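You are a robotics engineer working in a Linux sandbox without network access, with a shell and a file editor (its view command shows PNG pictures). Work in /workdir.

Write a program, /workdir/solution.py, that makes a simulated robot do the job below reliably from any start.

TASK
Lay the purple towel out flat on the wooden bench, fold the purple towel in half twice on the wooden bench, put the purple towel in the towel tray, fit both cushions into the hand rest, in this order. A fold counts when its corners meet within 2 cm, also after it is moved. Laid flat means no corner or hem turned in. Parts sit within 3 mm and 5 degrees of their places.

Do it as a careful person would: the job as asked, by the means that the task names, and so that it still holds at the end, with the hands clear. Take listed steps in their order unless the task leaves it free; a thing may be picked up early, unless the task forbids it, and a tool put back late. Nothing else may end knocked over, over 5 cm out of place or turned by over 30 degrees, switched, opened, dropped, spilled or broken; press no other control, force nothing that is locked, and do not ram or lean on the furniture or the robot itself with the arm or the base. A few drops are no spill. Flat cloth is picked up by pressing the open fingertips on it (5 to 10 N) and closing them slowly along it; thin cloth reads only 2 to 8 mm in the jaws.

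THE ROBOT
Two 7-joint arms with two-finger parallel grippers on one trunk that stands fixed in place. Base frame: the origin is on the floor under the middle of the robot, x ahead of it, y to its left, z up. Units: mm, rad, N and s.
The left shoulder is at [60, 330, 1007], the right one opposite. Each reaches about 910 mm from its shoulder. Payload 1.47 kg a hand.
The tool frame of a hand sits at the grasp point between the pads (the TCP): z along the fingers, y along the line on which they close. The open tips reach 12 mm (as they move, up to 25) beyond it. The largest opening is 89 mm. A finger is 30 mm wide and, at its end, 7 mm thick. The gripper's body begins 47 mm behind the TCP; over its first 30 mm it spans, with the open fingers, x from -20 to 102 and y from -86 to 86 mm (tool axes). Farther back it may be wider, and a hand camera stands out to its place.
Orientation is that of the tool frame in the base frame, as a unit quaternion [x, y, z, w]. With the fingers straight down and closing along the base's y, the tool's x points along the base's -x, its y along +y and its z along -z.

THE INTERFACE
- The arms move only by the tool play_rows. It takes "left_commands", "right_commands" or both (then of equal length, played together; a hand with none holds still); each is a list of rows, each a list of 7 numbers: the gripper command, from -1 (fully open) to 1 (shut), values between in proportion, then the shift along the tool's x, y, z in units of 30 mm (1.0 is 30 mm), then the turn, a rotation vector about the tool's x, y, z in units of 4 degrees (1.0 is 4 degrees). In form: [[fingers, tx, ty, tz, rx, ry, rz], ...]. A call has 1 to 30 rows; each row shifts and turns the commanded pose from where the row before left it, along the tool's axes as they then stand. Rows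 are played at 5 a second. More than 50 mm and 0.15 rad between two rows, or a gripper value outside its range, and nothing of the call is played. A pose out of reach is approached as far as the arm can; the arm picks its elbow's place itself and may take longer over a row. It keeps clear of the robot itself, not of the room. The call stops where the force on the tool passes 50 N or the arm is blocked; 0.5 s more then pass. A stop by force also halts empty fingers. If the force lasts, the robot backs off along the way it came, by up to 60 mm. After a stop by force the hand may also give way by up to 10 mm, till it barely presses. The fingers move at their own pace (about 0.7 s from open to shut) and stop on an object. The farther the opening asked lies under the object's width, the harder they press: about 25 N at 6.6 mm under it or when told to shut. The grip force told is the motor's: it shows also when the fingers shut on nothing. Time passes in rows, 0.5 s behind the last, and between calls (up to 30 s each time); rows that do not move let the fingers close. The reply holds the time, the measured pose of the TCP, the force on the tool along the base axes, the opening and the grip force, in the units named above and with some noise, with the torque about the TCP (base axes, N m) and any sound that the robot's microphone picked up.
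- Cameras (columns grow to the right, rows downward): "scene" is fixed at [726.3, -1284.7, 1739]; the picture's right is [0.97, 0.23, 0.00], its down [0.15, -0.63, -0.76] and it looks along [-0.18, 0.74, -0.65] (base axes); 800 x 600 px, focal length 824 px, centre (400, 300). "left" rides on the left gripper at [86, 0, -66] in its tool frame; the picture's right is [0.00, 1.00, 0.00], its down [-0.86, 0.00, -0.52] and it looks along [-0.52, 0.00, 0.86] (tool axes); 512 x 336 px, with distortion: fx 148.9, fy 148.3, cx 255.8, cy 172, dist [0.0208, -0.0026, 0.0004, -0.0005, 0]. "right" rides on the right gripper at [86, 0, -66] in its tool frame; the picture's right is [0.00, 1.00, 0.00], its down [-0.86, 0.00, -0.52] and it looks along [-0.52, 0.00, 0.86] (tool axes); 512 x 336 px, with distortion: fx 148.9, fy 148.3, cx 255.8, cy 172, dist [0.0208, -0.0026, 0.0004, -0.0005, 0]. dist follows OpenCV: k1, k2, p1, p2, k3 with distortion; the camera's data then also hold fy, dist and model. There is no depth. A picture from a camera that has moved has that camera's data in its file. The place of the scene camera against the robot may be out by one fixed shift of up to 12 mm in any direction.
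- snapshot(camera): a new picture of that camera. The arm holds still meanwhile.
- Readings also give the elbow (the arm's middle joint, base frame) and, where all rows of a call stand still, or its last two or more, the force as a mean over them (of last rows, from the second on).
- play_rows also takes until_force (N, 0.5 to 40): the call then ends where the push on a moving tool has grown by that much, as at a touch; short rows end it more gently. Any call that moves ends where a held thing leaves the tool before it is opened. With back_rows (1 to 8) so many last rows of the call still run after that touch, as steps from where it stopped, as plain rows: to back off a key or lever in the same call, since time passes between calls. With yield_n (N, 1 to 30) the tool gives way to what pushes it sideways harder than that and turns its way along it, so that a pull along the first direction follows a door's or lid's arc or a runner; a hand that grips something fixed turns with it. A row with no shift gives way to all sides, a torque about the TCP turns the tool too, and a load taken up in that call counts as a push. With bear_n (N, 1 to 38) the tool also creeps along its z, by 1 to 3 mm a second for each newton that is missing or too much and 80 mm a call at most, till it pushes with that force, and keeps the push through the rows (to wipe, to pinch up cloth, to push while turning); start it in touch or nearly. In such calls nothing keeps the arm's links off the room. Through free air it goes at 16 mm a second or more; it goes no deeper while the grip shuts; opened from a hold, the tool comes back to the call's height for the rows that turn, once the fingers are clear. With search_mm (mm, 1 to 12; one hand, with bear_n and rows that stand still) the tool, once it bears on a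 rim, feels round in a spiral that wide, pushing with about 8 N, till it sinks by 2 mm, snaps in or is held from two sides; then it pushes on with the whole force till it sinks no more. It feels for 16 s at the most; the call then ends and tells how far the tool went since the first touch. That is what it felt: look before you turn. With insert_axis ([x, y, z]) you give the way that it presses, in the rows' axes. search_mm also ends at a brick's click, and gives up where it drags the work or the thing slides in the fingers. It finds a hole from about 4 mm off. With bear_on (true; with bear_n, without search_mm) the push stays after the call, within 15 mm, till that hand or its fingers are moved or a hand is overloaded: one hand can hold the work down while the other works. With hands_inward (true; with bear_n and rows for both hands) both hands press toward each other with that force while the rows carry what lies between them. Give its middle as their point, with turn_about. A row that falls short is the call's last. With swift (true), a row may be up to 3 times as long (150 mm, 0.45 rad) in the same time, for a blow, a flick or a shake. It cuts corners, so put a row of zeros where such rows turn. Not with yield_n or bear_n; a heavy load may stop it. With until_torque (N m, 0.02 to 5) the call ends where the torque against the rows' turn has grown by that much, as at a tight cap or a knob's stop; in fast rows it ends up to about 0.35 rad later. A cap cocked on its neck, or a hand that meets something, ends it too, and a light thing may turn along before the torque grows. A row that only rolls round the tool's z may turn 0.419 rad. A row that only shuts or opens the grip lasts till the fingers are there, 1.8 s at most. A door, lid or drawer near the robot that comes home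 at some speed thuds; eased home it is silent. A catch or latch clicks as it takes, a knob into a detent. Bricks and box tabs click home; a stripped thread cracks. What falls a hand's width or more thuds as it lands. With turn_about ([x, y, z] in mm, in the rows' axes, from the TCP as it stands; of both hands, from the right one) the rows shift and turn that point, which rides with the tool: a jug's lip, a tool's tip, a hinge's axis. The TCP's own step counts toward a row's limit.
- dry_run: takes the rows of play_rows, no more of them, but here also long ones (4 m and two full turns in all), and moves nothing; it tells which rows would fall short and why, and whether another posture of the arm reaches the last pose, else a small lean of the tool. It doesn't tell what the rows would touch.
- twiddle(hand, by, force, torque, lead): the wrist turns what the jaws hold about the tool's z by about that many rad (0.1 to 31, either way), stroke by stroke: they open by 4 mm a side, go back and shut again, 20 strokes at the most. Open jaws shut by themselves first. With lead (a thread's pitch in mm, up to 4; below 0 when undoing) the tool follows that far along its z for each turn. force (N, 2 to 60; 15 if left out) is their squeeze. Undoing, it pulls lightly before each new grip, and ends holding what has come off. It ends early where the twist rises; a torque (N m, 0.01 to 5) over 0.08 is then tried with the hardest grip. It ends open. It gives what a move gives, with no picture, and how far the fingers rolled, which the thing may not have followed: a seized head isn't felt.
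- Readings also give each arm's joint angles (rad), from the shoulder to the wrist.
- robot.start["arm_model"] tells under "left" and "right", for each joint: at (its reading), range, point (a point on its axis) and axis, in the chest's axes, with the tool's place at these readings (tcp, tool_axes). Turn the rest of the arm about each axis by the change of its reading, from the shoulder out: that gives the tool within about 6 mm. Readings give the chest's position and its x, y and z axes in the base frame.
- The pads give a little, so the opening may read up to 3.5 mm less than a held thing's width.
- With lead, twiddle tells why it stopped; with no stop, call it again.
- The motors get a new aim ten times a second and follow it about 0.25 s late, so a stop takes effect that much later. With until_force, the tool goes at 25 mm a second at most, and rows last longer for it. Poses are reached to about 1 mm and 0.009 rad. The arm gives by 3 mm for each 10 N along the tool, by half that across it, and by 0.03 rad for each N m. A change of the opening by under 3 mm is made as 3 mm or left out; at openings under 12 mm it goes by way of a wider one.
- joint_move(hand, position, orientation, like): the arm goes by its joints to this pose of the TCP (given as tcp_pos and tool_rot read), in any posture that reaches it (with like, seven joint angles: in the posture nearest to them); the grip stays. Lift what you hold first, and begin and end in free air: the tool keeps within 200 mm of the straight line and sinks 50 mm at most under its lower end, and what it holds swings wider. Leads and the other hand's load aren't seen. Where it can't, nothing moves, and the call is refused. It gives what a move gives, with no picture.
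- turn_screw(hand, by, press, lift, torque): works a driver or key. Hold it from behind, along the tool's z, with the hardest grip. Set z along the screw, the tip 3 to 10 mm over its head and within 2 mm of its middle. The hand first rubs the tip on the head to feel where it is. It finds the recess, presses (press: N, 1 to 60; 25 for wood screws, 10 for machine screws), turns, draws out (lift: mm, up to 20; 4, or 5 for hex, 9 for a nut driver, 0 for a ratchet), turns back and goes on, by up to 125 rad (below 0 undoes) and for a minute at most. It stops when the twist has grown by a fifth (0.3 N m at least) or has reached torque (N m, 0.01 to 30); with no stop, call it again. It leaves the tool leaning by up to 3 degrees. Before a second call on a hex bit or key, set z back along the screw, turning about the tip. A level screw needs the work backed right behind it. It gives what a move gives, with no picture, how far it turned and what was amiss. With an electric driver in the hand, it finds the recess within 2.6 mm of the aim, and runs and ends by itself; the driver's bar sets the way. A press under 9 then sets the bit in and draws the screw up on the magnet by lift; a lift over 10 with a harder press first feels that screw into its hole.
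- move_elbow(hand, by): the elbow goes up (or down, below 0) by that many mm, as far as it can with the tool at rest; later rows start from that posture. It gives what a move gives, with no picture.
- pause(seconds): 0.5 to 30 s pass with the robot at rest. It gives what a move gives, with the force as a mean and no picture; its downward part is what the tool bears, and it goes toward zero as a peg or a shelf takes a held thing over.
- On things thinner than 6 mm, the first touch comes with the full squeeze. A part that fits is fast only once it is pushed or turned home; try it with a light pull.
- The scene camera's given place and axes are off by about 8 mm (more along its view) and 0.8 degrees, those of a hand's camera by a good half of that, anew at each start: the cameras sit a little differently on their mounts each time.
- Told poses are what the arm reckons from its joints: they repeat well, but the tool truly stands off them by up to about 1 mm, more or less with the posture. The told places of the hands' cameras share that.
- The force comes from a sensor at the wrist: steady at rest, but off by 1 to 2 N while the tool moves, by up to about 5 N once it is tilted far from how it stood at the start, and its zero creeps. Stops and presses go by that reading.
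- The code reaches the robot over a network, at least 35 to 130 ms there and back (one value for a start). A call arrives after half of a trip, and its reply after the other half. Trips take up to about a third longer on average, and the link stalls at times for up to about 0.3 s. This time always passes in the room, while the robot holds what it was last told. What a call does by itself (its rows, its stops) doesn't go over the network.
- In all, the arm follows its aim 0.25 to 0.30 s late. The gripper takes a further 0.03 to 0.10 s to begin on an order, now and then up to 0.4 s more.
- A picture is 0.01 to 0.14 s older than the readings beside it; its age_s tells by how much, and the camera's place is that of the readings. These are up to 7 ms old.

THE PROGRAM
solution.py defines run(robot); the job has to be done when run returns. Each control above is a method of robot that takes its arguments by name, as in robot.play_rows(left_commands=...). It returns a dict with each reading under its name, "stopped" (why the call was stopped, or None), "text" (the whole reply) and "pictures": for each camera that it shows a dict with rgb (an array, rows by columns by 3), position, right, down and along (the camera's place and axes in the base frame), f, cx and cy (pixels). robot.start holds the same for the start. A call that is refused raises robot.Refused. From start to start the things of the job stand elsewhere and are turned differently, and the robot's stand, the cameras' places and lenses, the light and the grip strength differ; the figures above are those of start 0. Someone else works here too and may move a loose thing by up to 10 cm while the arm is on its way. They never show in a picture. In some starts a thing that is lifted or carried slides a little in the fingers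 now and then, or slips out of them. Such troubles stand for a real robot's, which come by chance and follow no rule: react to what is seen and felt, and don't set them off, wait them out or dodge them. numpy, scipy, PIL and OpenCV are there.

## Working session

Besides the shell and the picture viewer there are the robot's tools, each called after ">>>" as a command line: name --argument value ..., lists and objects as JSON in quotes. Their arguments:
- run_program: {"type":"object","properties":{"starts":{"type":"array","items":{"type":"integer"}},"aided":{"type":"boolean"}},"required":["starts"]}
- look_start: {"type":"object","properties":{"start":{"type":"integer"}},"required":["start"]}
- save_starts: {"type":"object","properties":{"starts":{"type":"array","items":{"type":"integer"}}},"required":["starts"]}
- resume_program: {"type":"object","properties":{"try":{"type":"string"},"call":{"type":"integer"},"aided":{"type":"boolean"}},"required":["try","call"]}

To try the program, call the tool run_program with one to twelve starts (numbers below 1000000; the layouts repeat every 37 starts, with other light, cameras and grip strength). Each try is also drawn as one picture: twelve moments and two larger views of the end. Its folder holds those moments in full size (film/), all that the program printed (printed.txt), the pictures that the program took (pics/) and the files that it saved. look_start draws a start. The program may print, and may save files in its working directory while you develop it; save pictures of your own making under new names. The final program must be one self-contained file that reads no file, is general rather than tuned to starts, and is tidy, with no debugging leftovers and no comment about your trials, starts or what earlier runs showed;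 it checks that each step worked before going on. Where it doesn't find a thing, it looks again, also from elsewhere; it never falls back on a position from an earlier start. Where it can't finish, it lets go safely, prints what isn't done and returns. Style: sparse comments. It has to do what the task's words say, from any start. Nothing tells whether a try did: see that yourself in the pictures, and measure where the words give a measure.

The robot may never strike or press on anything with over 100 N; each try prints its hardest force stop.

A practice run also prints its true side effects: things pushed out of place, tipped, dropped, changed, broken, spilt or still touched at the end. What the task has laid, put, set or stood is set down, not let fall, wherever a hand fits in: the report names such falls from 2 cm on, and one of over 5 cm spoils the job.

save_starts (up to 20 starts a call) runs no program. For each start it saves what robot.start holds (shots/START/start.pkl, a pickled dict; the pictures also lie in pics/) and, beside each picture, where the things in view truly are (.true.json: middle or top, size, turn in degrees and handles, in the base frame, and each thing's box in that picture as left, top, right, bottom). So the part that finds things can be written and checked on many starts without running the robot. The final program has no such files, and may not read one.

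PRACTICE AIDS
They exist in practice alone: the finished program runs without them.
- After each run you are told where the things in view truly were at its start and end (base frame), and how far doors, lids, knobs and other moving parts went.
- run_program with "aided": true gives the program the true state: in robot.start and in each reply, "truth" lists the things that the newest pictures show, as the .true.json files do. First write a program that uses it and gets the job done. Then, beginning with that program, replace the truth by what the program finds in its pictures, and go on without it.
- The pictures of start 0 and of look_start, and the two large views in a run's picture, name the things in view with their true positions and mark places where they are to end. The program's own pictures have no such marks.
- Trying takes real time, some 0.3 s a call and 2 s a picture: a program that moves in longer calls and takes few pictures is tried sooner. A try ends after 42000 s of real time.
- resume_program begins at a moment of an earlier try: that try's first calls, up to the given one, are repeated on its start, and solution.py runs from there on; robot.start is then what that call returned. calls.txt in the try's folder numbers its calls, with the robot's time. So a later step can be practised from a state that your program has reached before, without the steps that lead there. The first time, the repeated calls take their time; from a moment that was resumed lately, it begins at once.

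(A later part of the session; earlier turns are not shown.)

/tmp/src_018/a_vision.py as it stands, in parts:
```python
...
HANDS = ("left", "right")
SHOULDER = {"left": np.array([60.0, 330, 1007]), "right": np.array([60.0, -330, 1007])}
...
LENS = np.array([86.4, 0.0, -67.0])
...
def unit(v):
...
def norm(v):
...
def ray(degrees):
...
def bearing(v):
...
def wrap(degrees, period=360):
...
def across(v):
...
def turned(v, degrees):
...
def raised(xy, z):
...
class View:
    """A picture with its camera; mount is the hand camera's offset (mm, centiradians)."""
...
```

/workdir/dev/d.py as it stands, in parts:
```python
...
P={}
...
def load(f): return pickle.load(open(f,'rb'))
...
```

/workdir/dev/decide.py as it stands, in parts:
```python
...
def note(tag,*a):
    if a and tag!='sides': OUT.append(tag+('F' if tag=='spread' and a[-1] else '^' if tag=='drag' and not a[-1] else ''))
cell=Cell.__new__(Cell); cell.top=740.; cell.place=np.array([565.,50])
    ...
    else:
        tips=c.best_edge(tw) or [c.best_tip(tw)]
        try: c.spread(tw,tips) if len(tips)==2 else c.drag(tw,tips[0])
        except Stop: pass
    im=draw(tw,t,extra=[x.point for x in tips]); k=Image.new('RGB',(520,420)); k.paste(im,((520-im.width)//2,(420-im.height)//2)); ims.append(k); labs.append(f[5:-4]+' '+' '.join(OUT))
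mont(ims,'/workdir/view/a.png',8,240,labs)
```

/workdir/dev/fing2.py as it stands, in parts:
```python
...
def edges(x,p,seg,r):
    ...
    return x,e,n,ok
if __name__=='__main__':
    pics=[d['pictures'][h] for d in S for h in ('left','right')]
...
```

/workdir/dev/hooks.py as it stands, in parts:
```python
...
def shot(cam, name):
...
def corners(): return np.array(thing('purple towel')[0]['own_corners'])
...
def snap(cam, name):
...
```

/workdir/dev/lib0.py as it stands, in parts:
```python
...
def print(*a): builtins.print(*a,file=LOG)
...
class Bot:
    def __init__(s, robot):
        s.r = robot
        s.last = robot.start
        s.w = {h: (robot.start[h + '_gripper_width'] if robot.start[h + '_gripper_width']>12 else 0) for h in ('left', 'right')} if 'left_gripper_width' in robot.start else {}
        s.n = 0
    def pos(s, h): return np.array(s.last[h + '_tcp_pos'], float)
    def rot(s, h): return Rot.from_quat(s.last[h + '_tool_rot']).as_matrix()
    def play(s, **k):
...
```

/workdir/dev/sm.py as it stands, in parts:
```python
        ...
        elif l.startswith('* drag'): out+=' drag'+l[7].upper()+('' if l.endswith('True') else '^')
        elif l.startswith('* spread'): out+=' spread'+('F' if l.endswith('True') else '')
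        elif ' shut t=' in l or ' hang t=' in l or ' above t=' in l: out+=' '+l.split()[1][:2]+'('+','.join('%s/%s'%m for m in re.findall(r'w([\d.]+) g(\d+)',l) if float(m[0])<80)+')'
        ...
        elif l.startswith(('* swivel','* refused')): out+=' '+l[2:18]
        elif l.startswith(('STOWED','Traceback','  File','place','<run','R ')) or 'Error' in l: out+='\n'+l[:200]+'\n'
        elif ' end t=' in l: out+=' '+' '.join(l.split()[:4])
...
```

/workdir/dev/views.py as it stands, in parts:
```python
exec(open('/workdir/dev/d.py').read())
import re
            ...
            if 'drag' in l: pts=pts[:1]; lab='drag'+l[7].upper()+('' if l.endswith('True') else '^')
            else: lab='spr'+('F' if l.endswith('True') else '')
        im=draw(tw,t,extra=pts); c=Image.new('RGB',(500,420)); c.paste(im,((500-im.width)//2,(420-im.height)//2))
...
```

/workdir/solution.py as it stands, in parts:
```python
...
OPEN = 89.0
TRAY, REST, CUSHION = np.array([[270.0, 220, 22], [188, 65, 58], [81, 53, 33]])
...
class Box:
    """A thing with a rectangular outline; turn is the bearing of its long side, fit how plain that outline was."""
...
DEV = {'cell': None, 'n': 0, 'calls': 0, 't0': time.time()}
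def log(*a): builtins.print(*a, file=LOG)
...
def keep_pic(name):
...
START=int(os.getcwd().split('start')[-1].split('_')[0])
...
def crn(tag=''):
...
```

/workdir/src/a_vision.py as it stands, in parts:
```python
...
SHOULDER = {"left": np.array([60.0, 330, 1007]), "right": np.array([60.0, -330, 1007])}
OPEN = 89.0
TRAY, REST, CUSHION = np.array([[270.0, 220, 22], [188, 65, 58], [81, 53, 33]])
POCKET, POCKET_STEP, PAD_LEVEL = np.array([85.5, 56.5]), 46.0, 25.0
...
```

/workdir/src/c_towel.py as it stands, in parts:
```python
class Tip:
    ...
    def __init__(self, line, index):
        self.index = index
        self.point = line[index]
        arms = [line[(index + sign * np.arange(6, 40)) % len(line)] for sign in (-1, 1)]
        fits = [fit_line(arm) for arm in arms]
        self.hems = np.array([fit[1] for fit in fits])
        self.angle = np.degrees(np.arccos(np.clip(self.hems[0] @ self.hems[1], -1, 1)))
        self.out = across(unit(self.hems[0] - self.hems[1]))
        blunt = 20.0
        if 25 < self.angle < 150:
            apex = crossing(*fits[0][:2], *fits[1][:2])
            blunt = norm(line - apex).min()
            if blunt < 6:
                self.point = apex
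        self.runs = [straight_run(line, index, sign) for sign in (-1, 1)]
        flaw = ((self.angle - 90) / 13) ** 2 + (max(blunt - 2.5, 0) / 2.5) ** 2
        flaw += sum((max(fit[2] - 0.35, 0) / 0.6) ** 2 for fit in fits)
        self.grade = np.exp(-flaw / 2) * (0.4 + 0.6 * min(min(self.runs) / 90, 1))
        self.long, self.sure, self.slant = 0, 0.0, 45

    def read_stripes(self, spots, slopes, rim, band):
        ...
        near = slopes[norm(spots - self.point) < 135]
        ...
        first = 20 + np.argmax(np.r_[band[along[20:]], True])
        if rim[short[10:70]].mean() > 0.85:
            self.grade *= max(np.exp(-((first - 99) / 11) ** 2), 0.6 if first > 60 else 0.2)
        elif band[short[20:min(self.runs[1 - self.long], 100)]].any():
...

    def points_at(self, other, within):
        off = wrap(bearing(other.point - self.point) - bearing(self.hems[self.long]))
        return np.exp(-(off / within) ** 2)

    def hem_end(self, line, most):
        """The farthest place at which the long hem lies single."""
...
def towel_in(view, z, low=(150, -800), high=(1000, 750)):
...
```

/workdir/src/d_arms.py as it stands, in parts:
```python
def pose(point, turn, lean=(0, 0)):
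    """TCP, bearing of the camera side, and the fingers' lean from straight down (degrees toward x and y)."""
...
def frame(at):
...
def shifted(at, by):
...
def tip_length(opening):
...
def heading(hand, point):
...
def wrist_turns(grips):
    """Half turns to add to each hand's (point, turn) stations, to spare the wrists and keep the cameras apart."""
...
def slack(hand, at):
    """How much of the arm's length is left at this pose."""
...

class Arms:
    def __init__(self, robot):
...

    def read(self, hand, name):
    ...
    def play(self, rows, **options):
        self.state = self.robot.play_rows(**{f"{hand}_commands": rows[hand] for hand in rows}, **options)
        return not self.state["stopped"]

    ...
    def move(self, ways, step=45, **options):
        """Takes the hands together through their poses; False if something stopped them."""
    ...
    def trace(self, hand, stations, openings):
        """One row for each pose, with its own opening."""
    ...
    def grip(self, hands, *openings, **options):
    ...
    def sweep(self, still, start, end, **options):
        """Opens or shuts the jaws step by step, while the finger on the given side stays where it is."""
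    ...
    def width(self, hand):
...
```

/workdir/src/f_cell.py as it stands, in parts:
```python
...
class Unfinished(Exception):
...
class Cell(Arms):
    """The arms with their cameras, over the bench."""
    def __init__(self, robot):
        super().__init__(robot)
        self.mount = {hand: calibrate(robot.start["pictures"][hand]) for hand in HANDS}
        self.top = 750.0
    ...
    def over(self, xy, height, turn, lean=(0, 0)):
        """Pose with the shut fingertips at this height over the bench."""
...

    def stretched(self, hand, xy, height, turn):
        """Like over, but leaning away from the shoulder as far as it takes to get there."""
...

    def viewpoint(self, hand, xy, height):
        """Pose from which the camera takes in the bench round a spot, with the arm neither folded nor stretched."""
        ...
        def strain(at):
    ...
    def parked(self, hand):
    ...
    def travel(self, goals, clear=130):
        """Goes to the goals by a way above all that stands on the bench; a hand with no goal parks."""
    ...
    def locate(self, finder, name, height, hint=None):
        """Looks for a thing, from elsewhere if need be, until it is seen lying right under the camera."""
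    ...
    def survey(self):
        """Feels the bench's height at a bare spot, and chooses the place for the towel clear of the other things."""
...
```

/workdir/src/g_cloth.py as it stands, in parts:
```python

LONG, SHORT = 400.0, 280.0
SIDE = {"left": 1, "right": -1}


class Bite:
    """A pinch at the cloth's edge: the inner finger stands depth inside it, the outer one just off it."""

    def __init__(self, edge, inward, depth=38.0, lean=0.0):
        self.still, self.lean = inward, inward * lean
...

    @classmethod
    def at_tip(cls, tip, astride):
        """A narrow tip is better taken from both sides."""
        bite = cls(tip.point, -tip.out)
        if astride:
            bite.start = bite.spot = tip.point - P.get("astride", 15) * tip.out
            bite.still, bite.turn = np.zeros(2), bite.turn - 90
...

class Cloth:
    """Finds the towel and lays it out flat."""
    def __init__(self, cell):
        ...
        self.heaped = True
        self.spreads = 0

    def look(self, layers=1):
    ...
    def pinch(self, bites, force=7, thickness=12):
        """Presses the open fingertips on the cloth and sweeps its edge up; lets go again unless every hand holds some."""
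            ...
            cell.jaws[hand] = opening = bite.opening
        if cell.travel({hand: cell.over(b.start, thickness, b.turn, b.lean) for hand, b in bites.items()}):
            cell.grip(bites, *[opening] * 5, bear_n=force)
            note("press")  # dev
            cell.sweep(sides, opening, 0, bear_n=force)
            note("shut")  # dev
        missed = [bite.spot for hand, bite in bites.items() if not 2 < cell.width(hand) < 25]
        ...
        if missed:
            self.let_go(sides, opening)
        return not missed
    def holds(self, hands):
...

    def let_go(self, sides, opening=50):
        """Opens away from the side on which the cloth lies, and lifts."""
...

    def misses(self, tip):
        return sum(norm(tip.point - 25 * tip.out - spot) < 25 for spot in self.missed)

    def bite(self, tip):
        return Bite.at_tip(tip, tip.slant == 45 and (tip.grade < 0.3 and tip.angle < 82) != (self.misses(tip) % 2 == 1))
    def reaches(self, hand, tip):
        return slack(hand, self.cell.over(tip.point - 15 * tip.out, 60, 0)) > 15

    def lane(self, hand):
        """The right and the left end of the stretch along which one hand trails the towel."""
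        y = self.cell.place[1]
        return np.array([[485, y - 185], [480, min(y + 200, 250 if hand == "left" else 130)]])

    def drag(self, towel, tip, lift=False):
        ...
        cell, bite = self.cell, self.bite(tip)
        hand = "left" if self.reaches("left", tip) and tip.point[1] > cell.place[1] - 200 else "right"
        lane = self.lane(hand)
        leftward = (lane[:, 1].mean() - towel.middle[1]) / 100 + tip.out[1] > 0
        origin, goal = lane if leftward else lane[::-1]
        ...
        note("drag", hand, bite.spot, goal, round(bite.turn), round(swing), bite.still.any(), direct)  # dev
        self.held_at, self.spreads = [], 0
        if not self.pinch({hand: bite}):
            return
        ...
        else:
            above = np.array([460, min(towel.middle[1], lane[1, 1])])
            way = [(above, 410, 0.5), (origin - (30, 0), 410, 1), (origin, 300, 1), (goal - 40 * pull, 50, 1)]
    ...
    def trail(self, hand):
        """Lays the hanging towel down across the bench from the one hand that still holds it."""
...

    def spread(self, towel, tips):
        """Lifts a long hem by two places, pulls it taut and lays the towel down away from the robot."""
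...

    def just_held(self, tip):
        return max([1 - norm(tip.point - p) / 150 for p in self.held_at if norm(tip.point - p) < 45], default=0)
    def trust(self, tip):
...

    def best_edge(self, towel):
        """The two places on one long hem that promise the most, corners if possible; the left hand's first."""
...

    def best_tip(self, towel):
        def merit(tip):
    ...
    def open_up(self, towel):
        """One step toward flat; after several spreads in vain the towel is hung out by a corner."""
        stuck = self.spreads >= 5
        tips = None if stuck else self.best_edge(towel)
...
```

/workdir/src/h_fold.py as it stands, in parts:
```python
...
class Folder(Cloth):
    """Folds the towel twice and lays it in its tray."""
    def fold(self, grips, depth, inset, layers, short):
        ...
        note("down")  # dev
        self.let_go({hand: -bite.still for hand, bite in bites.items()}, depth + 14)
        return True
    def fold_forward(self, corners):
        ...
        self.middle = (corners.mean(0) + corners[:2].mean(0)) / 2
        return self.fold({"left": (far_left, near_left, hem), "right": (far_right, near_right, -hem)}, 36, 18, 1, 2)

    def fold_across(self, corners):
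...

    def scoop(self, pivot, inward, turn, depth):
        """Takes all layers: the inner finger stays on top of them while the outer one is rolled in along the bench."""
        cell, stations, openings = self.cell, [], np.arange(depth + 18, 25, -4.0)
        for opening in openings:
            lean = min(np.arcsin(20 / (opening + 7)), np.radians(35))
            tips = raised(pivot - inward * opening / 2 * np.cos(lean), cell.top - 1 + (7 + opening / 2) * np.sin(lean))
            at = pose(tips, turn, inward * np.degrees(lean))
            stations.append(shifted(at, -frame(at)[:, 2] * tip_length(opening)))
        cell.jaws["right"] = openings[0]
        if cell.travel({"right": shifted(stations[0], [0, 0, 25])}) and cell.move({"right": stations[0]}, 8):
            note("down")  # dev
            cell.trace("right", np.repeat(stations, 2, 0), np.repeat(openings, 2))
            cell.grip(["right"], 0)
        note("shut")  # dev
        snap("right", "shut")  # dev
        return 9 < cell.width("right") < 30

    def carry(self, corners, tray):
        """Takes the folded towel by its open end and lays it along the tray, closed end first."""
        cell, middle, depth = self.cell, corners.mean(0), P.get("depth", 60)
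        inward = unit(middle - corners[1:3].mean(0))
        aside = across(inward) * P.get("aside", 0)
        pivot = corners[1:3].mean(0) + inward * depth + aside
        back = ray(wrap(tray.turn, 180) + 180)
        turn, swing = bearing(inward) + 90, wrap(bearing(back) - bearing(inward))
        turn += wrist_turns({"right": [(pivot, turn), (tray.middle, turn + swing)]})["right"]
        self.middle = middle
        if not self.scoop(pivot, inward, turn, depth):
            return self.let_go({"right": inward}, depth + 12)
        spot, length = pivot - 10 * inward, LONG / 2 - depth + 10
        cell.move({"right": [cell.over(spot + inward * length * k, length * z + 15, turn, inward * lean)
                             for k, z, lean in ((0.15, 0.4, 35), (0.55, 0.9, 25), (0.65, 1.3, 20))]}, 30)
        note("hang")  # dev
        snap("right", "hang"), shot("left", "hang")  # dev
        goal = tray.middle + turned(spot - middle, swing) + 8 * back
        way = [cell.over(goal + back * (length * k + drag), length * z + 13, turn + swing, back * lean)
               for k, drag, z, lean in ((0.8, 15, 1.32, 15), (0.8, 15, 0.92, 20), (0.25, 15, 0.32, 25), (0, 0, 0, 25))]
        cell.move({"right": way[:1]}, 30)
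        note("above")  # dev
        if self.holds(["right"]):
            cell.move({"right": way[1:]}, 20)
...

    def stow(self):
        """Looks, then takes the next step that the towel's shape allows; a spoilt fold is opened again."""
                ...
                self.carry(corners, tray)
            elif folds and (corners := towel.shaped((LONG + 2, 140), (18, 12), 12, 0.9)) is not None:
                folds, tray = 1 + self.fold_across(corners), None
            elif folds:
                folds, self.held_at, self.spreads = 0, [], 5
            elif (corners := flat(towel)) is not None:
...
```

```bash
cd /workdir && cp -r src /tmp/src_020 && grep -h "^\* place" runs/020*/log.txt && python3 - <<'E'
import re
def sub(f,a,b,n=1):
    s=open(f).read(); assert s.count(a)>=1,(f,a); open(f,'w').write(s.replace(a,b) if n==0 else s.replace(a,b,n))
def between(f,a,b,new):
    s=open(f).read(); i=s.index(a); j=s.index(b,i) if b else len(s); open(f,'w').write(s[:i]+new+s[j:])
between('src/f_cell.py','    def stretched(','    def viewpoint(','''    def stretched(self, hand, xy, height, turn, lean=(0, 0)):
        """Like over, but leaning away from the shoulder as far as it takes to get there."""
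        poses = [self.over(xy, height + 0.3 * more, turn, lean + ray(heading(hand, xy)) * more) for more in range(0, 50, 3)]
        return next((at for at in poses if slack(hand, at) > 12), poses[-1])

''')
sub('src/c_towel.py','''    def points_at(self, other, within):
        off = wrap(bearing(other.point - self.point) - bearing(self.hems[self.long]))
''','''    def side(self, length):
        """Which of the two hems has this length."""
        return self.long if length == LONG else 1 - self.long

    def points_at(self, other, length, within):
        off = wrap(bearing(other.point - self.point) - bearing(self.hems[self.side(length)]))
''')
sub('src/g_cloth.py','LONG, SHORT = 400.0, 280.0\nSIDE = {"left": 1, "right": -1}\n\n\n','')
sub('src/a_vision.py','OPEN = 89.0\n','SIDE = {"left": 1, "right": -1}\nOPEN = 89.0\nLONG, SHORT = 400.0, 280.0\n')
sub('src/d_arms.py','class Arms:','''def elbow_room(left, right):
    """How far apart the arms stay, seen from above, with the hands at these spots."""
    lines = [np.linspace(SHOULDER[hand][:2], spot, 40) for hand, spot in zip(HANDS, (left, right))]
    return norm(lines[0][:, None] - lines[1]).min()


class Arms:''')
g='src/g_cloth.py'
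sub(g,'bite = cls(tip.point, -tip.out)','bite = cls(tip.point, -tip.out, P.get("bite", 38))')
sub(g,'def __init__(self, edge, inward, depth=38.0, lean=0.0):','def __init__(self, edge, inward, depth, lean=0.0):')
sub(g,'P.get("astride", 15)','P.get("astride", 13)')
sub(g,'        self.spreads = 0\n','        self.spreads = []\n')
sub(g,'''            cell.sweep(sides, opening, 0, bear_n=force)
''','''            cell.sweep(sides, opening, P.get("last", 0), bear_n=force)
            if P.get("last", 0):  # dev
                cell.grip(bites, 0)  # dev
''')
sub(g,'self.let_go(sides, opening)','self.let_go(sides)')
between(g,'    def let_go(','    def misses(','''    def let_go(self, sides):
        """Opens away from the side on which the cloth lies; the finger there tips the loose flap over as it rises."""
        cell = self.cell
        cell.sweep(sides, min(map(cell.width, sides)), 50)
        cell.move({hand: [shifted(cell.at(hand), raised(-unit(side) * out, up)) for out, up in ((0, 16), (26, 24), (30, 75))]
                   for hand, side in sides.items()}, 26)
        note("released")  # dev

''')
sub(g,'return slack(hand, self.cell.over(tip.point - 15 * tip.out, 60, 0)) > 15','return slack(hand, self.cell.over(tip.point - 13 * tip.out, 106, 0)) > 4')
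sub(g,'[480, min(y + 200, 250 if hand == "left" else 130)]','[480, min(y + 200, 250) if hand == "left" else 70]')
sub(g,'tip.point[1] > cell.place[1] - 200 else "right"','tip.point[1] > -235 else "right"')
sub(g,'leftward = (lane','leftward = hand == "right" or (lane')
sub(g,'self.held_at, self.spreads = [], 0\n        if not self.pinch({hand','self.held_at, self.spreads = [], []\n        if not self.pinch({hand')
sub(g,'above = np.array([460, min(towel.middle[1], lane[1, 1])])','above = np.array([460, np.clip(towel.middle[1], -180, lane[1, 1]) if hand == "left" else min(towel.middle[1], -50)])')
between(g,'    def spread(','    def just_held(','''    def spread(self, towel, tips, length):
        """Lifts a hem by two places, pulls it taut and lays the towel down away from the robot."""
        cell, tips, drop = self.cell, dict(zip(HANDS, tips)), LONG + SHORT - length
        # Held by a short hem, the towel is laid aslant, so that both hands can get at a long one next.
        angle, end = (0, cell.place + (110, 0)) if length == LONG else (20, np.array([755, 76 + cell.place[1] / 3]))
        flips = (towel.middle - tips["left"].point) @ across(tips["left"].point - tips["right"].point) < 0
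        bites, swings, stations = {}, {}, {}
        for hand, side in SIDE.items():
            tip, bite = tips[hand], bites.setdefault(hand, self.bite(tips[hand]))
            out = angle + side * (180 - tip.slant if flips else tip.slant)
            swings[hand] = wrap(out - bearing(tip.out)) + side * 2 * tip.slant * flips
            stations[hand] = [(bite.spot, bite.turn), (cell.place + turned(np.array([0, side * 115]), angle), bite.turn + swings[hand])]
        for hand, extra in wrist_turns(stations).items():
            bites[hand].turn += extra
        note("spread", [(b.spot, round(b.turn), round(swings[h]), b.still.any(), tips[h].slant) for h, b in bites.items()], length, flips)  # dev
        self.held_at, self.spreads = [], self.spreads + [length]
        if not self.pinch(bites):
            return

        def through(span, *stations, **options):
            cell.move({hand: [cell.stretched(hand, end + turned(np.array([-back, aside + side * span / 2]), angle), height,
                                             bites[hand].turn + swings[hand] * part, -ray(angle) * max(height - 35, 0) / 11)
                              for back, aside, height, part in stations] for hand, side in SIDE.items()}, **options)
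            return self.holds(HANDS)

        span = min(norm(bites["left"].spot - bites["right"].spot) + 5, length - 80)
        # A hem held by one corner only is drawn toward that corner, so that its loose end trails out.
        toward = np.sign(tips["left"].slant - tips["right"].slant)
        last = np.clip(end[1] + toward * (LONG - 50 - span) / 2, -span / 2 - 10, span / 2 + 10) - end[1] if toward else 0
        first = last - 90 * toward
        held = through(span, (drop + 40, first, drop + 10, 0.8), step=40)
        note("lifted")  # dev
        held = held and through(span + 40 if toward else length - 35, (drop + 40, first, drop + 10, 0.8), step=5, until_force=3)
        note("taut")  # dev
        span = norm(cell.at("left")[:2] - cell.at("right")[:2]) - 6
        if held:
            through(span, (drop + 30, first, drop - 30, 0.9), (75, last - 30 * toward, 35, 1), (0, last, 11, 1), step=25)
        note("laid")  # dev
        self.middle = cell.place
        holding = [hand for hand in HANDS if self.holds([hand])]
        if len(holding) == 1 and cell.at(holding[0])[2] > cell.top + 90:
            return self.trail(holding[0])
        outward = {hand: ray(angle + side * tips[hand].slant) for hand, side in SIDE.items()}
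        self.held_at = [cell.at(hand)[:2] + 25 * outward[hand] for hand in holding if tips[hand].slant == 45]
        self.let_go({hand: -outward[hand] * norm(bites[hand].still) for hand in HANDS})

''')
between(g,'    def best_edge(','    def best_tip(','''    def edges(self, towel):
        """Pairs of places on one hem, with that hem's length and how much a spread by them promises."""
        for a in (tip for tip in towel.tips if tip.sure > 0.3):
            for b, length in product(towel.tips, (LONG, SHORT)):
                gap, seen = norm(a.point - b.point), a.runs[a.side(length)]
                at_fold = abs(seen - gap) < 25 and seen < length - 30 and b.grade < 0.4
                if 0.65 * length < gap < length + 15 and not at_fold:
                    worth = 1 if length == LONG else 0.1 if self.spreads[-1:] == [SHORT] else 0.6
                    likely = max(self.trust(b), 0.5 * (seen > length - 30 and b.angle < 140) * 0.7 ** self.misses(b))
                    facing = a.points_at(b, length, 28) * (1 - b.sure * (1 - b.points_at(a, length, 35)))
                    yield a, b, length, worth * self.trust(a) * likely * facing * min(gap / (length - 30), 1) ** 2
            if 215 < a.runs[a.long] < LONG - 15:
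                b = a.hem_end(towel.line, LONG if towel.area > 0.65 * LONG * SHORT else 225)
                gap = norm(a.point - b.point)
                yield a, b, LONG, self.trust(a) * 0.7 ** self.misses(b) * (gap > 180) * (0.04 + gap / 1700)

    def best_edge(self, towel):
        best, choice = 0.07, None
        for a, b, length, score in self.edges(towel):
            for tips in ((a, b), (b, a)):
                room = elbow_room(*(tip.point - 30 * tip.out for tip in tips))
                if score > best and room > 140 and all(map(self.reaches, HANDS, tips)):
                    best, choice = score, (tips, length)
        return choice

''')
between(g,'        stuck = self.spreads',None,'''        stuck = len(self.spreads) >= 6
        edge = None if stuck else self.best_edge(towel)
        if edge:
            self.spread(towel, *edge)
        else:
            self.drag(towel, self.best_tip(towel), stuck)
''')
h='src/h_fold.py'
sub(h,'for hand, bite in bites.items()}, depth + 14)','for hand, bite in bites.items()})')
sub(h,'36, 18, 1, 2)','36, 18, 1, 5)')
sub(h,'(LONG + 2, 140), (18, 12)','(LONG + 2, 136), (18, 17)')
sub(h,'folds, self.held_at, self.spreads = 0, [], 5','folds, self.held_at, self.spreads = 0, [], [LONG] * 6')
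between(h,'    def scoop(','    def stow(','''    def scoop(self, pivot, inward, turn, depth):
        """Takes all layers: the inner finger pins them down while the outer one is rolled in along the bench."""
        cell, stations, openings = self.cell, [], np.arange(depth + 16, 19, -6.0)
        for opening in openings:
            lean = min(np.arcsin((P.get("inner", 8) + 1) / (opening + 7)), np.radians(35))
            tips = raised(pivot - inward * opening / 2 * np.cos(lean), cell.top - 1 + (7 + opening / 2) * np.sin(lean))
            at = pose(tips, turn, inward * np.degrees(lean))
            stations.append(shifted(at, -frame(at)[:, 2] * tip_length(opening)))
        cell.jaws["right"] = openings[0]
        if cell.travel({"right": shifted(stations[0], [0, 0, 35])}) and cell.move({"right": stations[0]}, 9):
            note("down")  # dev
            cell.trace("right", np.repeat(stations, 2, 0), np.repeat(openings, 2))
            note("scooped")  # dev
            cell.grip(["right"], 0)
        note("shut")  # dev
        snap("right", "shut")  # dev
        return 10.5 < cell.width("right") < 35

    def carry(self, corners, tray):
        """Takes the folded towel by its open end and lays it along the tray, closed end first."""
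        cell, middle, depth = self.cell, corners.mean(0), P.get("depth", 66)
        end = corners[P.get("end", [1, 2])].mean(0)
        inward = unit(middle - end)
        pivot = end + inward * depth + unit(corners[:2].mean(0) - middle) * P.get("aside", 0)
        back = ray(wrap(tray.turn, 180) + 180)
        turn, swing = bearing(inward) + 90, wrap(bearing(back) - bearing(inward))
        turn += wrist_turns({"right": [(pivot, turn), (tray.middle, turn + swing)]})["right"]
        self.middle = middle
        if not self.scoop(pivot, inward, turn, depth):
            return self.let_go({"right": inward})
        spot, length = pivot - 10 * inward, LONG / 2 - depth + 10
        cell.move({"right": [cell.over(spot + inward * length * k, length * z + 15, turn, inward * lean)
                             for k, z, lean in ((0.15, 0.4, 22), (0.55, 0.9, 20), (0.65, 1.3, 18))]}, 30)
        note("hang")  # dev
        snap("right", "hang"), shot("left", "hang")  # dev
        goal = tray.middle + turned(spot - middle, swing) + 4 * back
        way = [cell.over(goal + back * (length * k + drag), length * z + 17, turn + swing, back * lean)
               for k, drag, z, lean in ((0.8, 15, 1.32, 15), (0.8, 15, 0.92, 20), (0.25, 15, 0.32, 22), (0, 0, 0, 22))]
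        cell.move({"right": way[:1]}, 30)
        note("above")  # dev
        if self.holds(["right"]):
            cell.move({"right": way[1:]}, 20)
            self.middle = tray.middle
        note("in")  # dev
        self.let_go({"right": back})
        snap("right", "up")  # dev

''')
sub('dev/decide.py','''        tips=c.best_edge(tw) or [c.best_tip(tw)]
        try: c.spread(tw,tips) if len(tips)==2 else c.drag(tw,tips[0])''','''        e=c.best_edge(tw); tips=e[0] if e else [c.best_tip(tw)]
        try: c.spread(tw,*e) if e else c.drag(tw,tips[0])''')
sub('dev/decide.py',"OUT.append(tag+(","OUT.append(tag+(str(int(a[-2]))+' '+str([x[1:3] for x in a[0]]) if tag=='spread' else '')+(")
sub('dev/decide.py',"extra=[x.point for x in tips]","extra=[x.point for x in tips]+[tips[0].point+3] if tips else []")
E
python3 dev/decide.py runs/020_start{4,30,9,16,33,12,20,25}
```

```text
* place [565.  30.] -240.0
* place [565.   0.] -426.0
* place [565.   0.] -414.0
* place [565.   0.] -327.0
* place [565.  72.] -198.0
* place [565.  39.] -231.0
* place [565.   0.] -369.0
* place [565.   0.] -372.0
```

View /workdir/view/a.png

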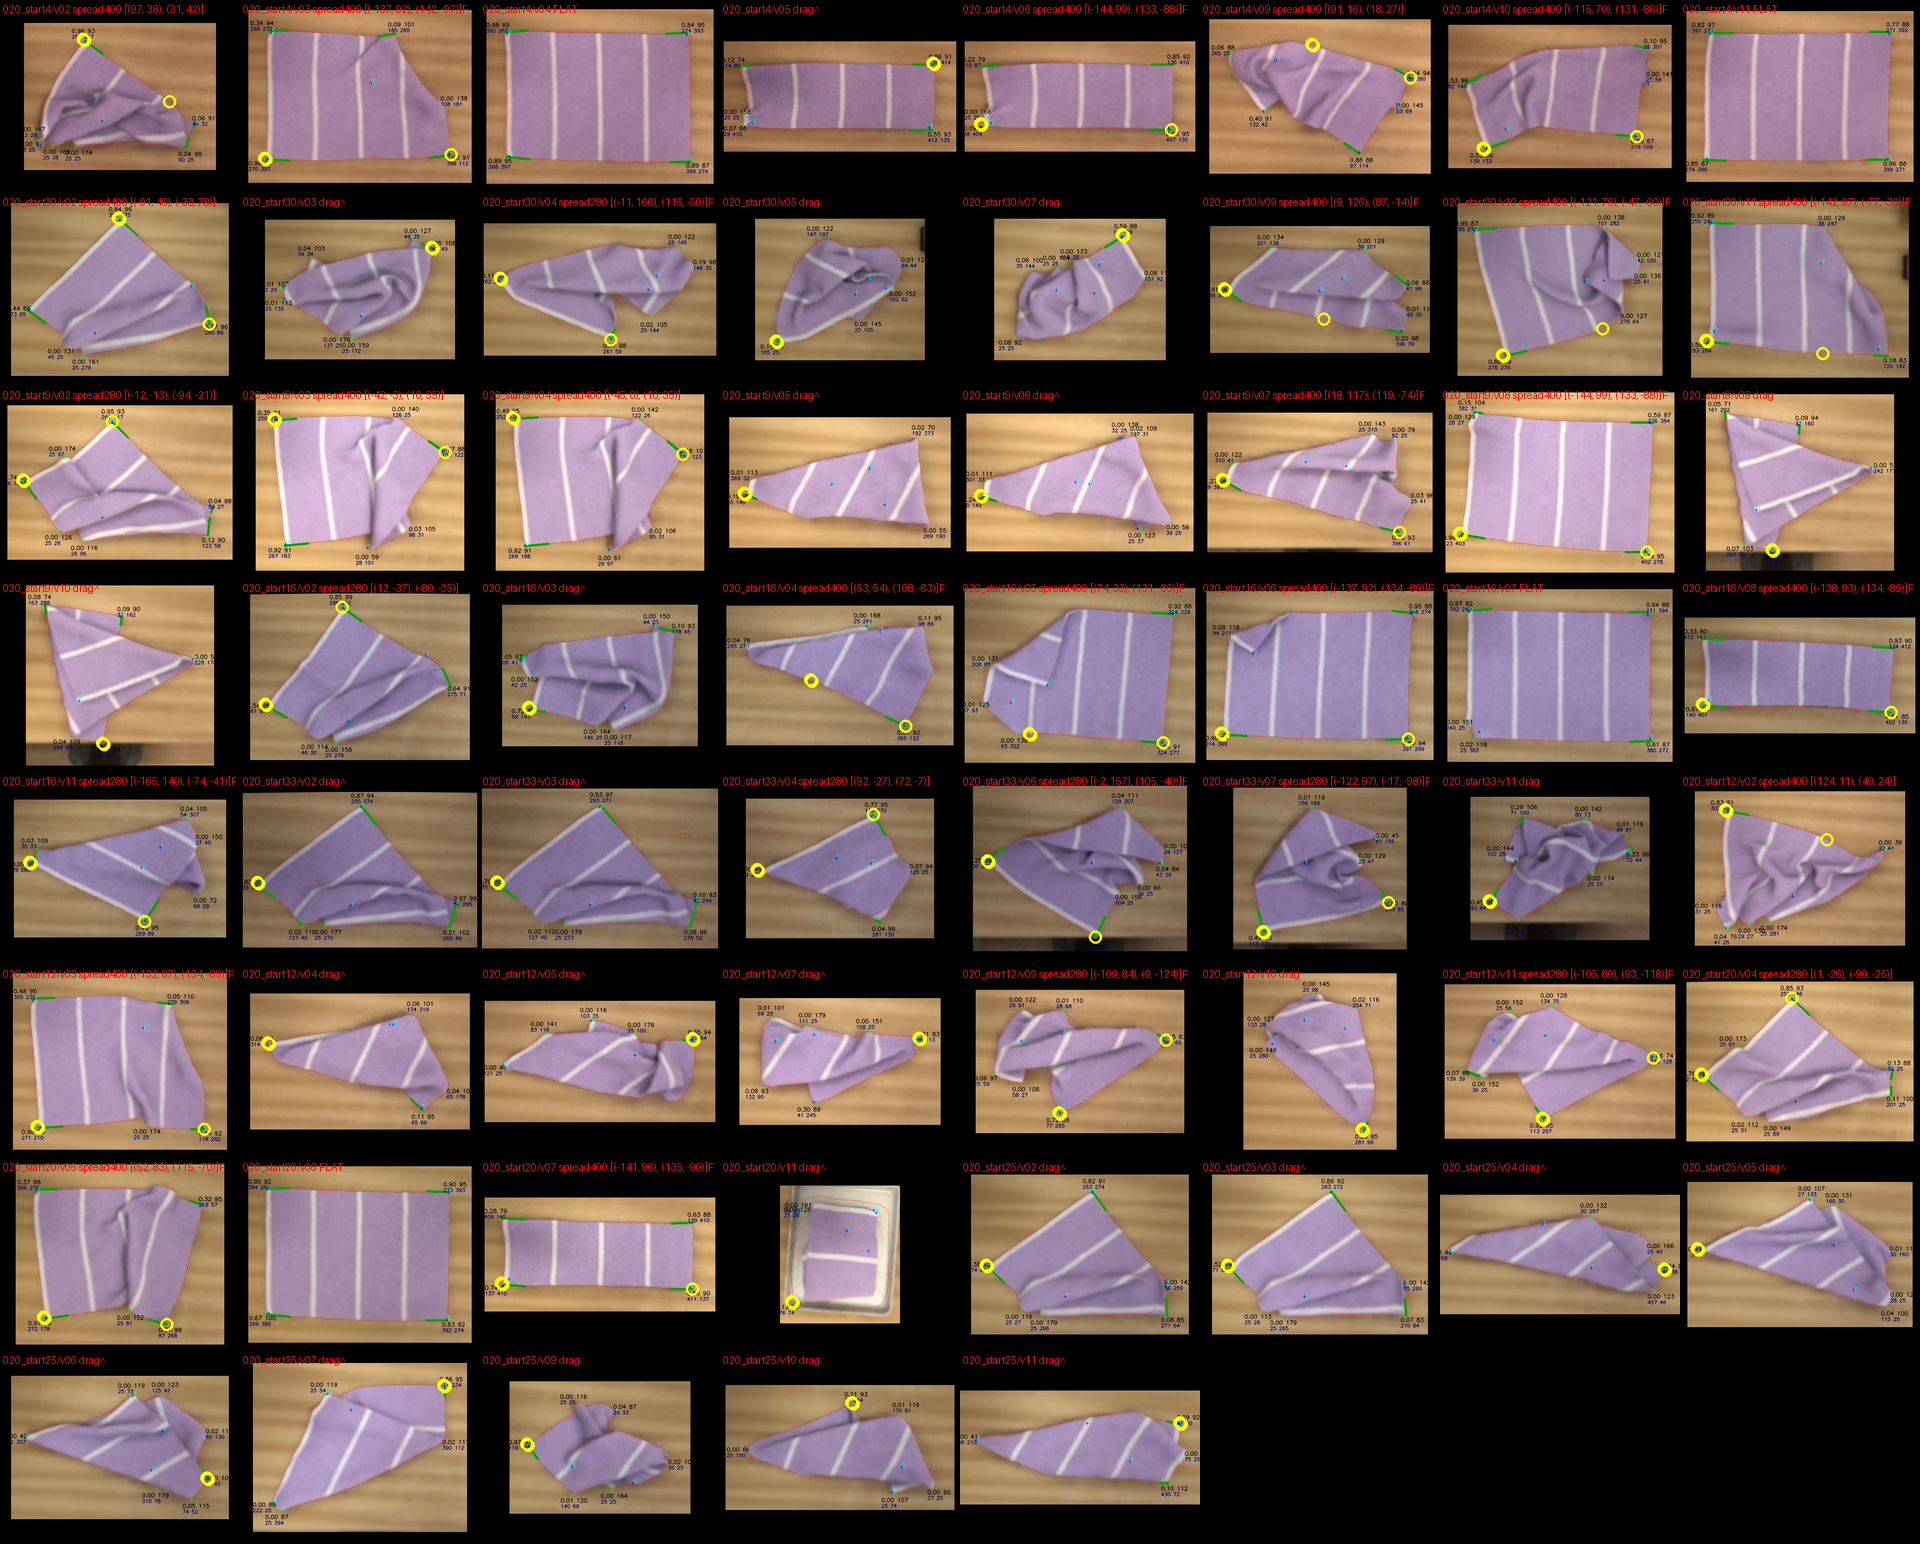

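```bash
cd /workdir && cat > /tmp/ed.py <<'E'
def sub(f,a,b,n=1):
    s=open(f).read(); assert s.count(a)>=1,(f,a); open(f,'w').write(s.replace(a,b) if n==0 else s.replace(a,b,n))
def between(f,a,b,new):
    s=open(f).read(); i=s.index(a); j=s.index(b,i) if b else len(s); open(f,'w').write(s[:i]+new+s[j:])
g='src/g_cloth.py'; h='src/h_fold.py'; ct='src/c_towel.py'; ce='src/f_cell.py'; ar='src/d_arms.py'; cu='src/i_cushions.py'
E
python3 - <<'E'
exec(open('/tmp/ed.py').read())
sub(ct,'self.long, self.sure, self.slant = 0, 0.0, 45','self.long, self.sure, self.slant, self.white = 0, 0.0, 45, False')
sub(ct,'''        if rim[short[10:70]].mean() > 0.85:
''','''        self.white = rim[short[10:70]].mean() > 0.85
        if self.white:
''')
between(g,'    @classmethod','class Cloth','''    def astride(self, tip, depth):
        """Sets the fingers down on both sides of a tip instead."""
        self.start = self.spot = tip.point - depth * tip.out
        self.still, self.turn = np.zeros(2), self.turn - 90


''')
between(g,'    def bite(self, tip)','    def spread(','''    def strain(self, hand, tip):
        """How much the arm falls short of a tip with its fingers upright."""
        return max(12 - slack(hand, self.cell.over(tip.point - 13 * tip.out, 106, 0)), 0)

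    def reaches(self, hand, tip):
        return self.strain(hand, tip) < 42

    def bite(self, hand, tip):
        """A narrow tip is taken astride, and so is one that the hand has to lean toward; a miss changes the way."""
        bite = Bite(tip.point, -tip.out, P.get("bite", 38))
        bite.lean = self.cell.stretched(hand, bite.start, 106, 0)[4:]
        narrow, far = tip.grade < 0.3 and tip.angle < 82, bite.lean @ tip.out > 4
        if tip.slant == 45 and (narrow or far) != (self.misses(tip) % 2 == 1):
            bite.astride(tip, P.get("astride", 13) if narrow else 18)
        return bite

    def lane(self, hand):
        """The two ends of the stretch along which one hand trails the towel."""
        y = self.cell.place[1]
        return np.array([[460, 240], [470, y - 200]] if hand == "left" else [[460, y - 200], [480, 70]])

    def drag(self, towel, tip):
        """Pulls the heap out along the bench by one tip; anything else is hung out by it first."""
        cell, hand = self.cell, "left" if self.reaches("left", tip) and tip.point[1] > -235 else "right"
        bite, (origin, goal) = self.bite(hand, tip), self.lane(hand)
        direct = self.heaped and hand == "left" and min(towel.middle[1], bite.spot[1]) > goal[1] + 150
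        pull = unit(goal - (towel.middle if direct else origin))
        swing = wrap(bearing(pull) - bearing(tip.out))
        bite.turn += wrist_turns({hand: [(bite.spot, bite.turn), (goal, bite.turn + swing)]})[hand]
        note("drag", hand, bite.spot, goal, round(bite.turn), round(swing), bite.still.any(), direct)  # dev
        self.held_at, self.spreads = [], []
        if not self.pinch({hand: bite}):
            return
        if direct:
            way = [(bite.spot + 0.15 * (goal - bite.spot), 60, 0.3), (goal - 40 * pull, 60, 1), (goal, 10, 1)]
            cell.move({hand: [cell.stretched(hand, p, z, bite.turn + swing * part) for p, z, part in way]}, 35)
        else:
            above = [460, np.clip(towel.middle[1], -150, 240) if hand == "left" else min(towel.middle[1], -50)]
            cell.move({hand: cell.stretched(hand, above, 400, bite.turn + swing / 2)}, 35)
            self.trail(hand, bite.turn + swing)
        note("dragged")  # dev
        self.heaped = False
        self.held_at = [cell.at(hand)[:2] + pull * 20] if self.holds([hand]) and tip.grade > 0.3 else []
        self.middle = goal - 170 * pull
        self.let_go({hand: -pull * norm(bite.still)})

    def trail(self, hand, turn):
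        """Lets the towel hang free from one hand, then lays it down across the bench."""
        origin, goal = self.lane(hand)
        way = [(origin, 490), (origin, 455), (goal + 0.1 * (origin - goal), 70), (goal, 10)]
        if self.holds([hand]):
            self.cell.move({hand: [self.cell.stretched(hand, p, z, turn) for p, z in way]}, 35)

''')
sub(g,'self.bite(tips[hand])','self.bite(hand, tips[hand])')
sub(g,'''            return self.trail(holding[0])
''','''            hand, other = holding[0], HANDS[holding[0] == "left"]
            cell.jaws[other] = OPEN
            cell.move({other: cell.parked(other)})
            self.trail(hand, cell.at(hand)[3])
            return self.let_go({hand: np.subtract(*self.lane(hand))})
''')
sub(g,'''                    facing = a.points_at''','''                    if b.sure > 0.3 and (a.white == b.white) != (length == SHORT):
                        likely *= 0.3
                    facing = a.points_at''')
sub(g,'''                if score > best and room > 140 and all(map(self.reaches, HANDS, tips)):
                    best, choice = score, (tips, length)''','''                merit = score * (1 - max(map(self.strain, HANDS, tips)) / 100)
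                if merit > best and room > 140 and all(map(self.reaches, HANDS, tips)):
                    best, choice = merit, (tips, length)''')
sub(g,'self.best_tip(towel), stuck)','self.best_tip(towel))')
sub(g,'cell.over(b.start, thickness, b.turn, b.lean)','cell.over(b.start, thickness + 0.4 * norm(b.lean), b.turn, b.lean)')
sub(g,'''        stuck = len(self.spreads) >= 6
        edge = None if stuck else self.best_edge(towel)''','''        edge = len(self.spreads) < 6 and self.best_edge(towel)''')
sub('dev/sm.py',"out+=' spread'+(","out+=' spread'+('S' if ' 280.0 ' in l else '')+(")
sub('dev/views.py',"lab='spr'+(","lab='spr'+('S' if ' 280.0 ' in l else '')+(")
sub('dev/sm.py',"'place','<run','R ')","'place','<run','R ','V ')")
E
cat > dev/e10.py <<'E'
FLAT = [dict(), dict(last=13), dict(bite=45), dict(bite=45, last=13)]
CARRY = [dict(depth=66, inner=8, aside=0, end=[1, 2]), dict(depth=60, inner=8, aside=0, end=[0, 3]),
         dict(depth=66, inner=12, aside=25, end=[1, 2]), dict(depth=54, inner=6, aside=25, end=[1, 2]),
         dict(depth=72, inner=5, aside=0, end=[1, 2]), dict(depth=66, inner=12, aside=0, end=[0, 3])]
_carry = Folder.carry
def trial(self, corners, tray):
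    n = DEV['trial'] = DEV.get('trial', -1) + 1
    P.update(CARRY[(ORDER.index(START) + n) % len(CARRY)]); log('V', {k: P[k] for k in CARRY[0]})
    if n < 2:
        tray = Box((490, self.cell.place[1] - 70), -90 if P['end'] == [1, 2] else 89.9, TRAY[:2], 0)
    _carry(self, corners, tray)
Folder.carry = trial
_look = Cloth.look
def timed(self, *a):
    if self.cell.state['time_s'] > LIMIT: _look(self, *a); raise Unfinished('time')
    return _look(self, *a)
Cloth.look = timed
def run(robot):
    P.update(FLAT[ORDER.index(START) % len(FLAT)])
    cell = Cell(robot); log('place', P)
    try:
        cell.survey()
        cloth = Folder(cell)
        done = cloth.stow(); log('STOWED', done)
        if done:
            tray = cell.locate(tray_in, 'tray', 260)[0]; keep_pic('tray'); crn('final')
    except Unfinished as e:
        log('STOWED', e)
    except Exception:
        log(traceback.format_exc())
    note('end')
ORDER = [4, 30, 9, 16, 33, 12, 20, 25, 1, 7, 18, 22]; LIMIT = 260
E
python3 dev/decide.py runs/020_start{30,9,16,33,25}/v02.pkl runs/020_start{4,12}/v01.pkl runs/020_start9/v03.pkl && python3 dev/build.py dev/e10.py && python3 -m pyflakes solution.py 2>/dev/null | head
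```

```text
1388 lines
```

View /workdir/view/a.png

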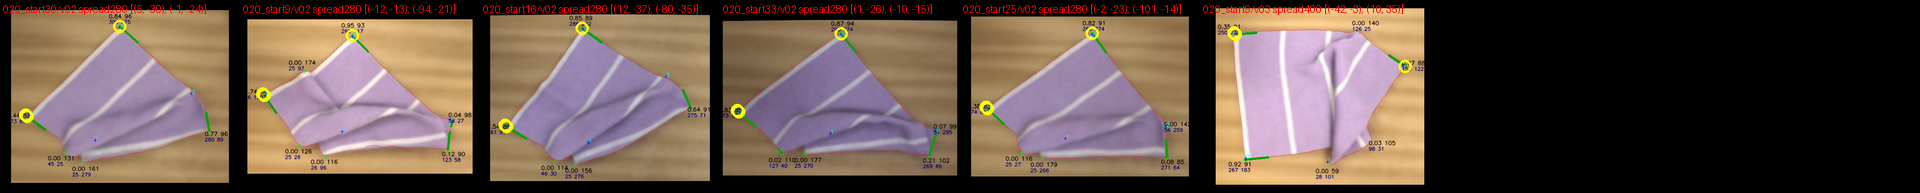

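```bash
cd /workdir && cat > dev/mock.py <<'E'
exec(open('/workdir/dev/d.py').read())
np.set_printoptions(precision=0, suppress=True, linewidth=200, legacy='1.25')
DEV={'pic':None,'truth':None}
def keep(*a): pass
snap=shot=note_towel=keep_pic=keep
class Mock:
    class Refused(Exception): pass
    def __init__(s):
        s.start=load('/workdir/shots/0/start.pkl'); s.st=dict(s.start); s.held=4.0; s.reset(); s.turn={h:0. for h in HANDS}; s.slip=None
    def reset(s): s.slack={h:1e9 for h in HANDS}; s.near=1e9; s.rows=0; s.roll=0; s.ymax=0; s.low=1e9
    def snapshot(s,camera): return {'pictures':{camera:s.start['pictures'][camera]}}
    def joint_move(s,**k): return s.st
    move_elbow=joint_move
    def play_rows(s,**k):
        s.st=dict(s.st,stopped=None); n=max(len(k.get(h+'_commands',[])) for h in HANDS); assert 1<=n<=30
        for i in range(n):
            s.rows+=1; W={}
            for h in HANDS:
                R=Rotation.from_quat(s.st[h+'_tool_rot']); p=np.array(s.st[h+'_tcp_pos'])
                if h+'_commands' in k:
                    r=np.array(k[h+'_commands'][i]); assert norm(r[1:4])*30<=50 and np.radians(norm(r[4:])*4)<=0.15,r
                    p=p+R.apply(r[1:4]*30); R=R*Rotation.from_rotvec(r[4:]*4,degrees=True)
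                    s.st[h+'_tcp_pos']=p; s.st[h+'_tool_rot']=R.as_quat()
                    s.st[h+'_gripper_width']=max((1-r[0])/2*89,0 if s.slip==h and p[2]>900 else s.held)
                M=R.as_matrix(); s.turn[h]+=wrap(bearing(M[:2,0])-s.turn[h]); roll=s.turn[h]-heading(h,p)
                s.st[h+'_joint angles']=[0,0,0,0,0,0,np.radians(roll)*SIDE[h]]; s.roll=max(s.roll,abs(roll))
                s.slack[h]=min(s.slack[h],slack(h,s.cell.at(h))); W[h]=np.array([p,p-100*M[:,2],p-247*M[:,2],p+M@LENS])
                s.low=min(s.low,min((p+M@[a*15,b*(s.st[h+'_gripper_width']/2+7),tip_length(s.st[h+'_gripper_width'])])[2] for a in (-1,1) for b in (-1,1)))
            s.near=min(s.near,norm(W['left'][:,None]-W['right']).min()); s.ymax=max(s.ymax,W['left'][2,1])
        return s.st
def fresh(py=0):
    m=Mock(); c=Cell(m); m.cell=c; c.top=740.; c.place[1]=py; c.swivel=lambda h:0
    for h in HANDS: m.turn[h]=c.at(h)[3]
    c.look('left',(480,50),380); m.reset(); return m,c
def report(m,*a): print(*a,'slack',[int(v) for v in m.slack.values()],'near %d rows %d roll %d ymax %d low %d'%(m.near,m.rows,m.roll,m.ymax,m.low))
if __name__=='__main__':
  for f in sys.argv[1:]:
    p,t,mm=load(f); tw=towel_in(View(p,mm),745)
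    for py,slip in ((0,None),(110,None),(0,'left'),(0,'right')):
        m,c=fresh(py); k=Folder(c); k.heaped=f.endswith('01.pkl'); m.slip=slip
        k.open_up(tw); report(m,f[5:],py,slip,k.spreads)
  for py in (0,110):
    m,c=fresh(py); k=Folder(c); C=np.array([[425,200],[425,-200],[705,-200],[705,200.]])+(0,py)
    k.fold_forward(C); report(m,'fold1'); m.reset(); C[2:,0]=565; k.fold_across(C); report(m,'fold2'); C[[0,3],1]=py
    for mid in ((378,-354),(506,-558),(378,-558),(506,-354)):
        m.reset(); m.held=15; k.carry(C,Box(mid,8,TRAY[:2],22)); report(m,'carry',mid)
E
python3 dev/mock.py runs/020_start{33,25}/v02.pkl runs/020_start{33,12}/v01.pkl runs/020_start9/v0[35].pkl runs/020_start25/v11.pkl runs/020_start30/v04.pkl
```

```text
020_start33/v02.pkl 0 None [280.0] slack [31, 16] near 162 rows 80 roll 54 ymax 249 low 746
020_start33/v02.pkl 110 None [280.0] slack [36, 12] near 162 rows 80 roll 59 ymax 272 low 745
020_start33/v02.pkl 0 left [280.0] slack [79, 16] near 115 rows 79 roll 68 ymax 249 low 749
020_start33/v02.pkl 0 right [280.0] slack [23, 16] near 148 rows 85 roll 54 ymax 249 low 749
020_start25/v02.pkl 0 None [280.0] slack [31, 2] near 161 rows 81 roll 136 ymax 236 low 750
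020_start25/v02.pkl 110 None [280.0] slack [36, 0] near 80 rows 78 roll 54 ymax 272 low 750
020_start25/v02.pkl 0 left [280.0] slack [79, 16] near 120 rows 80 roll 159 ymax 220 low 749
020_start25/v02.pkl 0 right [280.0] slack [23, 16] near 149 rows 98 roll 133 ymax 240 low 749
020_start33/v01.pkl 0 None [] slack [35, 162] near 201 rows 48 roll 43 ymax 311 low 749
020_start33/v01.pkl 110 None [] slack [118, 162] near 289 rows 46 roll 51 ymax 311 low 749
020_start33/v01.pkl 0 left [] slack [35, 162] near 201 rows 48 roll 43 ymax 311 low 749
020_start33/v01.pkl 0 right [] slack [35, 162] near 201 rows 48 roll 43 ymax 311 low 749
020_start12/v01.pkl 0 None [] slack [35, 162] near 201 rows 46 roll 36 ymax 256 low 749
020_start12/v01.pkl 110 None [] slack [118, 162] near 291 rows 44 roll 38 ymax 256 low 749
020_start12/v01.pkl 0 left [] slack [35, 162] near 201 rows 46 roll 36 ymax 256 low 749
020_start12/v01.pkl 0 right [] slack [35, 162] near 201 rows 46 roll 36 ymax 256 low 749
020_start9/v03.pkl 0 None [400.0] slack [47, 60] near 201 rows 68 roll 35 ymax 216 low 750
020_start9/v03.pkl 110 None [400.0] slack [47, 28] near 201 rows 68 roll 44 ymax 326 low 750
020_start9/v03.pkl 0 left [400.0] slack [47, 104] near 112 rows 77 roll 30 ymax 219 low 749
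020_start9/v03.pkl 0 right [400.0] slack [32, 104] near 153 rows 79 roll 31 ymax 240 low 749
020_start9/v05.pkl 0 None [] slack [17, 162] near 148 rows 90 roll 139 ymax 240 low 749
020_start9/v05.pkl 110 None [] slack [28, 162] near 257 rows 87 roll 139 ymax 240 low 749
020_start9/v05.pkl 0 left [] slack [28, 162] near 279 rows 59 roll 139 ymax 213 low 751
020_start9/v05.pkl 0 right [] slack [17, 162] near 148 rows 90 roll 139 ymax 240 low 749
020_start25/v11.pkl 0 None [] slack [127, 54] near 111 rows 69 roll 157 ymax 220 low 749
020_start25/v11.pkl 110 None [] slack [127, 54] near 112 rows 68 roll 141 ymax 220 low 749
020_start25/v11.pkl 0 left [] slack [127, 54] near 111 rows 69 roll 157 ymax 220 low 749
020_start25/v11.pkl 0 right [] slack [127, 38] near 160 rows 42 roll 72 ymax 220 low 751
020_start30/v04.pkl 0 None [280.0] slack [31, 2] near 109 rows 94 roll 182 ymax 261 low 750
020_start30/v04.pkl 110 None [280.0] slack [36, 0] near 109 rows 94 roll 178 ymax 272 low 750
020_start30/v04.pkl 0 left [280.0] slack [79, 26] near 109 rows 105 roll 169 ymax 261 low 749
020_start30/v04.pkl 0 right [280.0] slack [35, 26] near 109 rows 105 roll 177 ymax 261 low 749
fold1 slack [45, 45] near 363 rows 52 roll 112 ymax 182 low 751
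fold2 slack [66, 162] near 198 rows 52 roll 112 ymax 191 low 756
carry (378, -354) slack [33, 162] near 219 rows 90 roll 106 ymax 220 low 738
carry (506, -558) slack [127, 64] near 322 rows 97 roll 131 ymax 220 low 738
carry (378, -558) slack [127, 26] near 322 rows 98 roll 143 ymax 220 low 738
carry (506, -354) slack [127, 97] near 322 rows 96 roll 125 ymax 220 low 738
fold1 slack [61, 13] near 363 rows 52 roll 126 ymax 292 low 751
fold2 slack [148, 162] near 308 rows 52 roll 126 ymax 301 low 756
carry (378, -354) slack [116, 139] near 218 rows 88 roll 106 ymax 220 low 738
carry (506, -558) slack [127, 64] near 218 rows 100 roll 131 ymax 220 low 738
carry (378, -558) slack [127, 26] near 218 rows 101 roll 143 ymax 220 low 738
carry (506, -354) slack [127, 97] near 218 rows 96 roll 125 ymax 220 low 738
```

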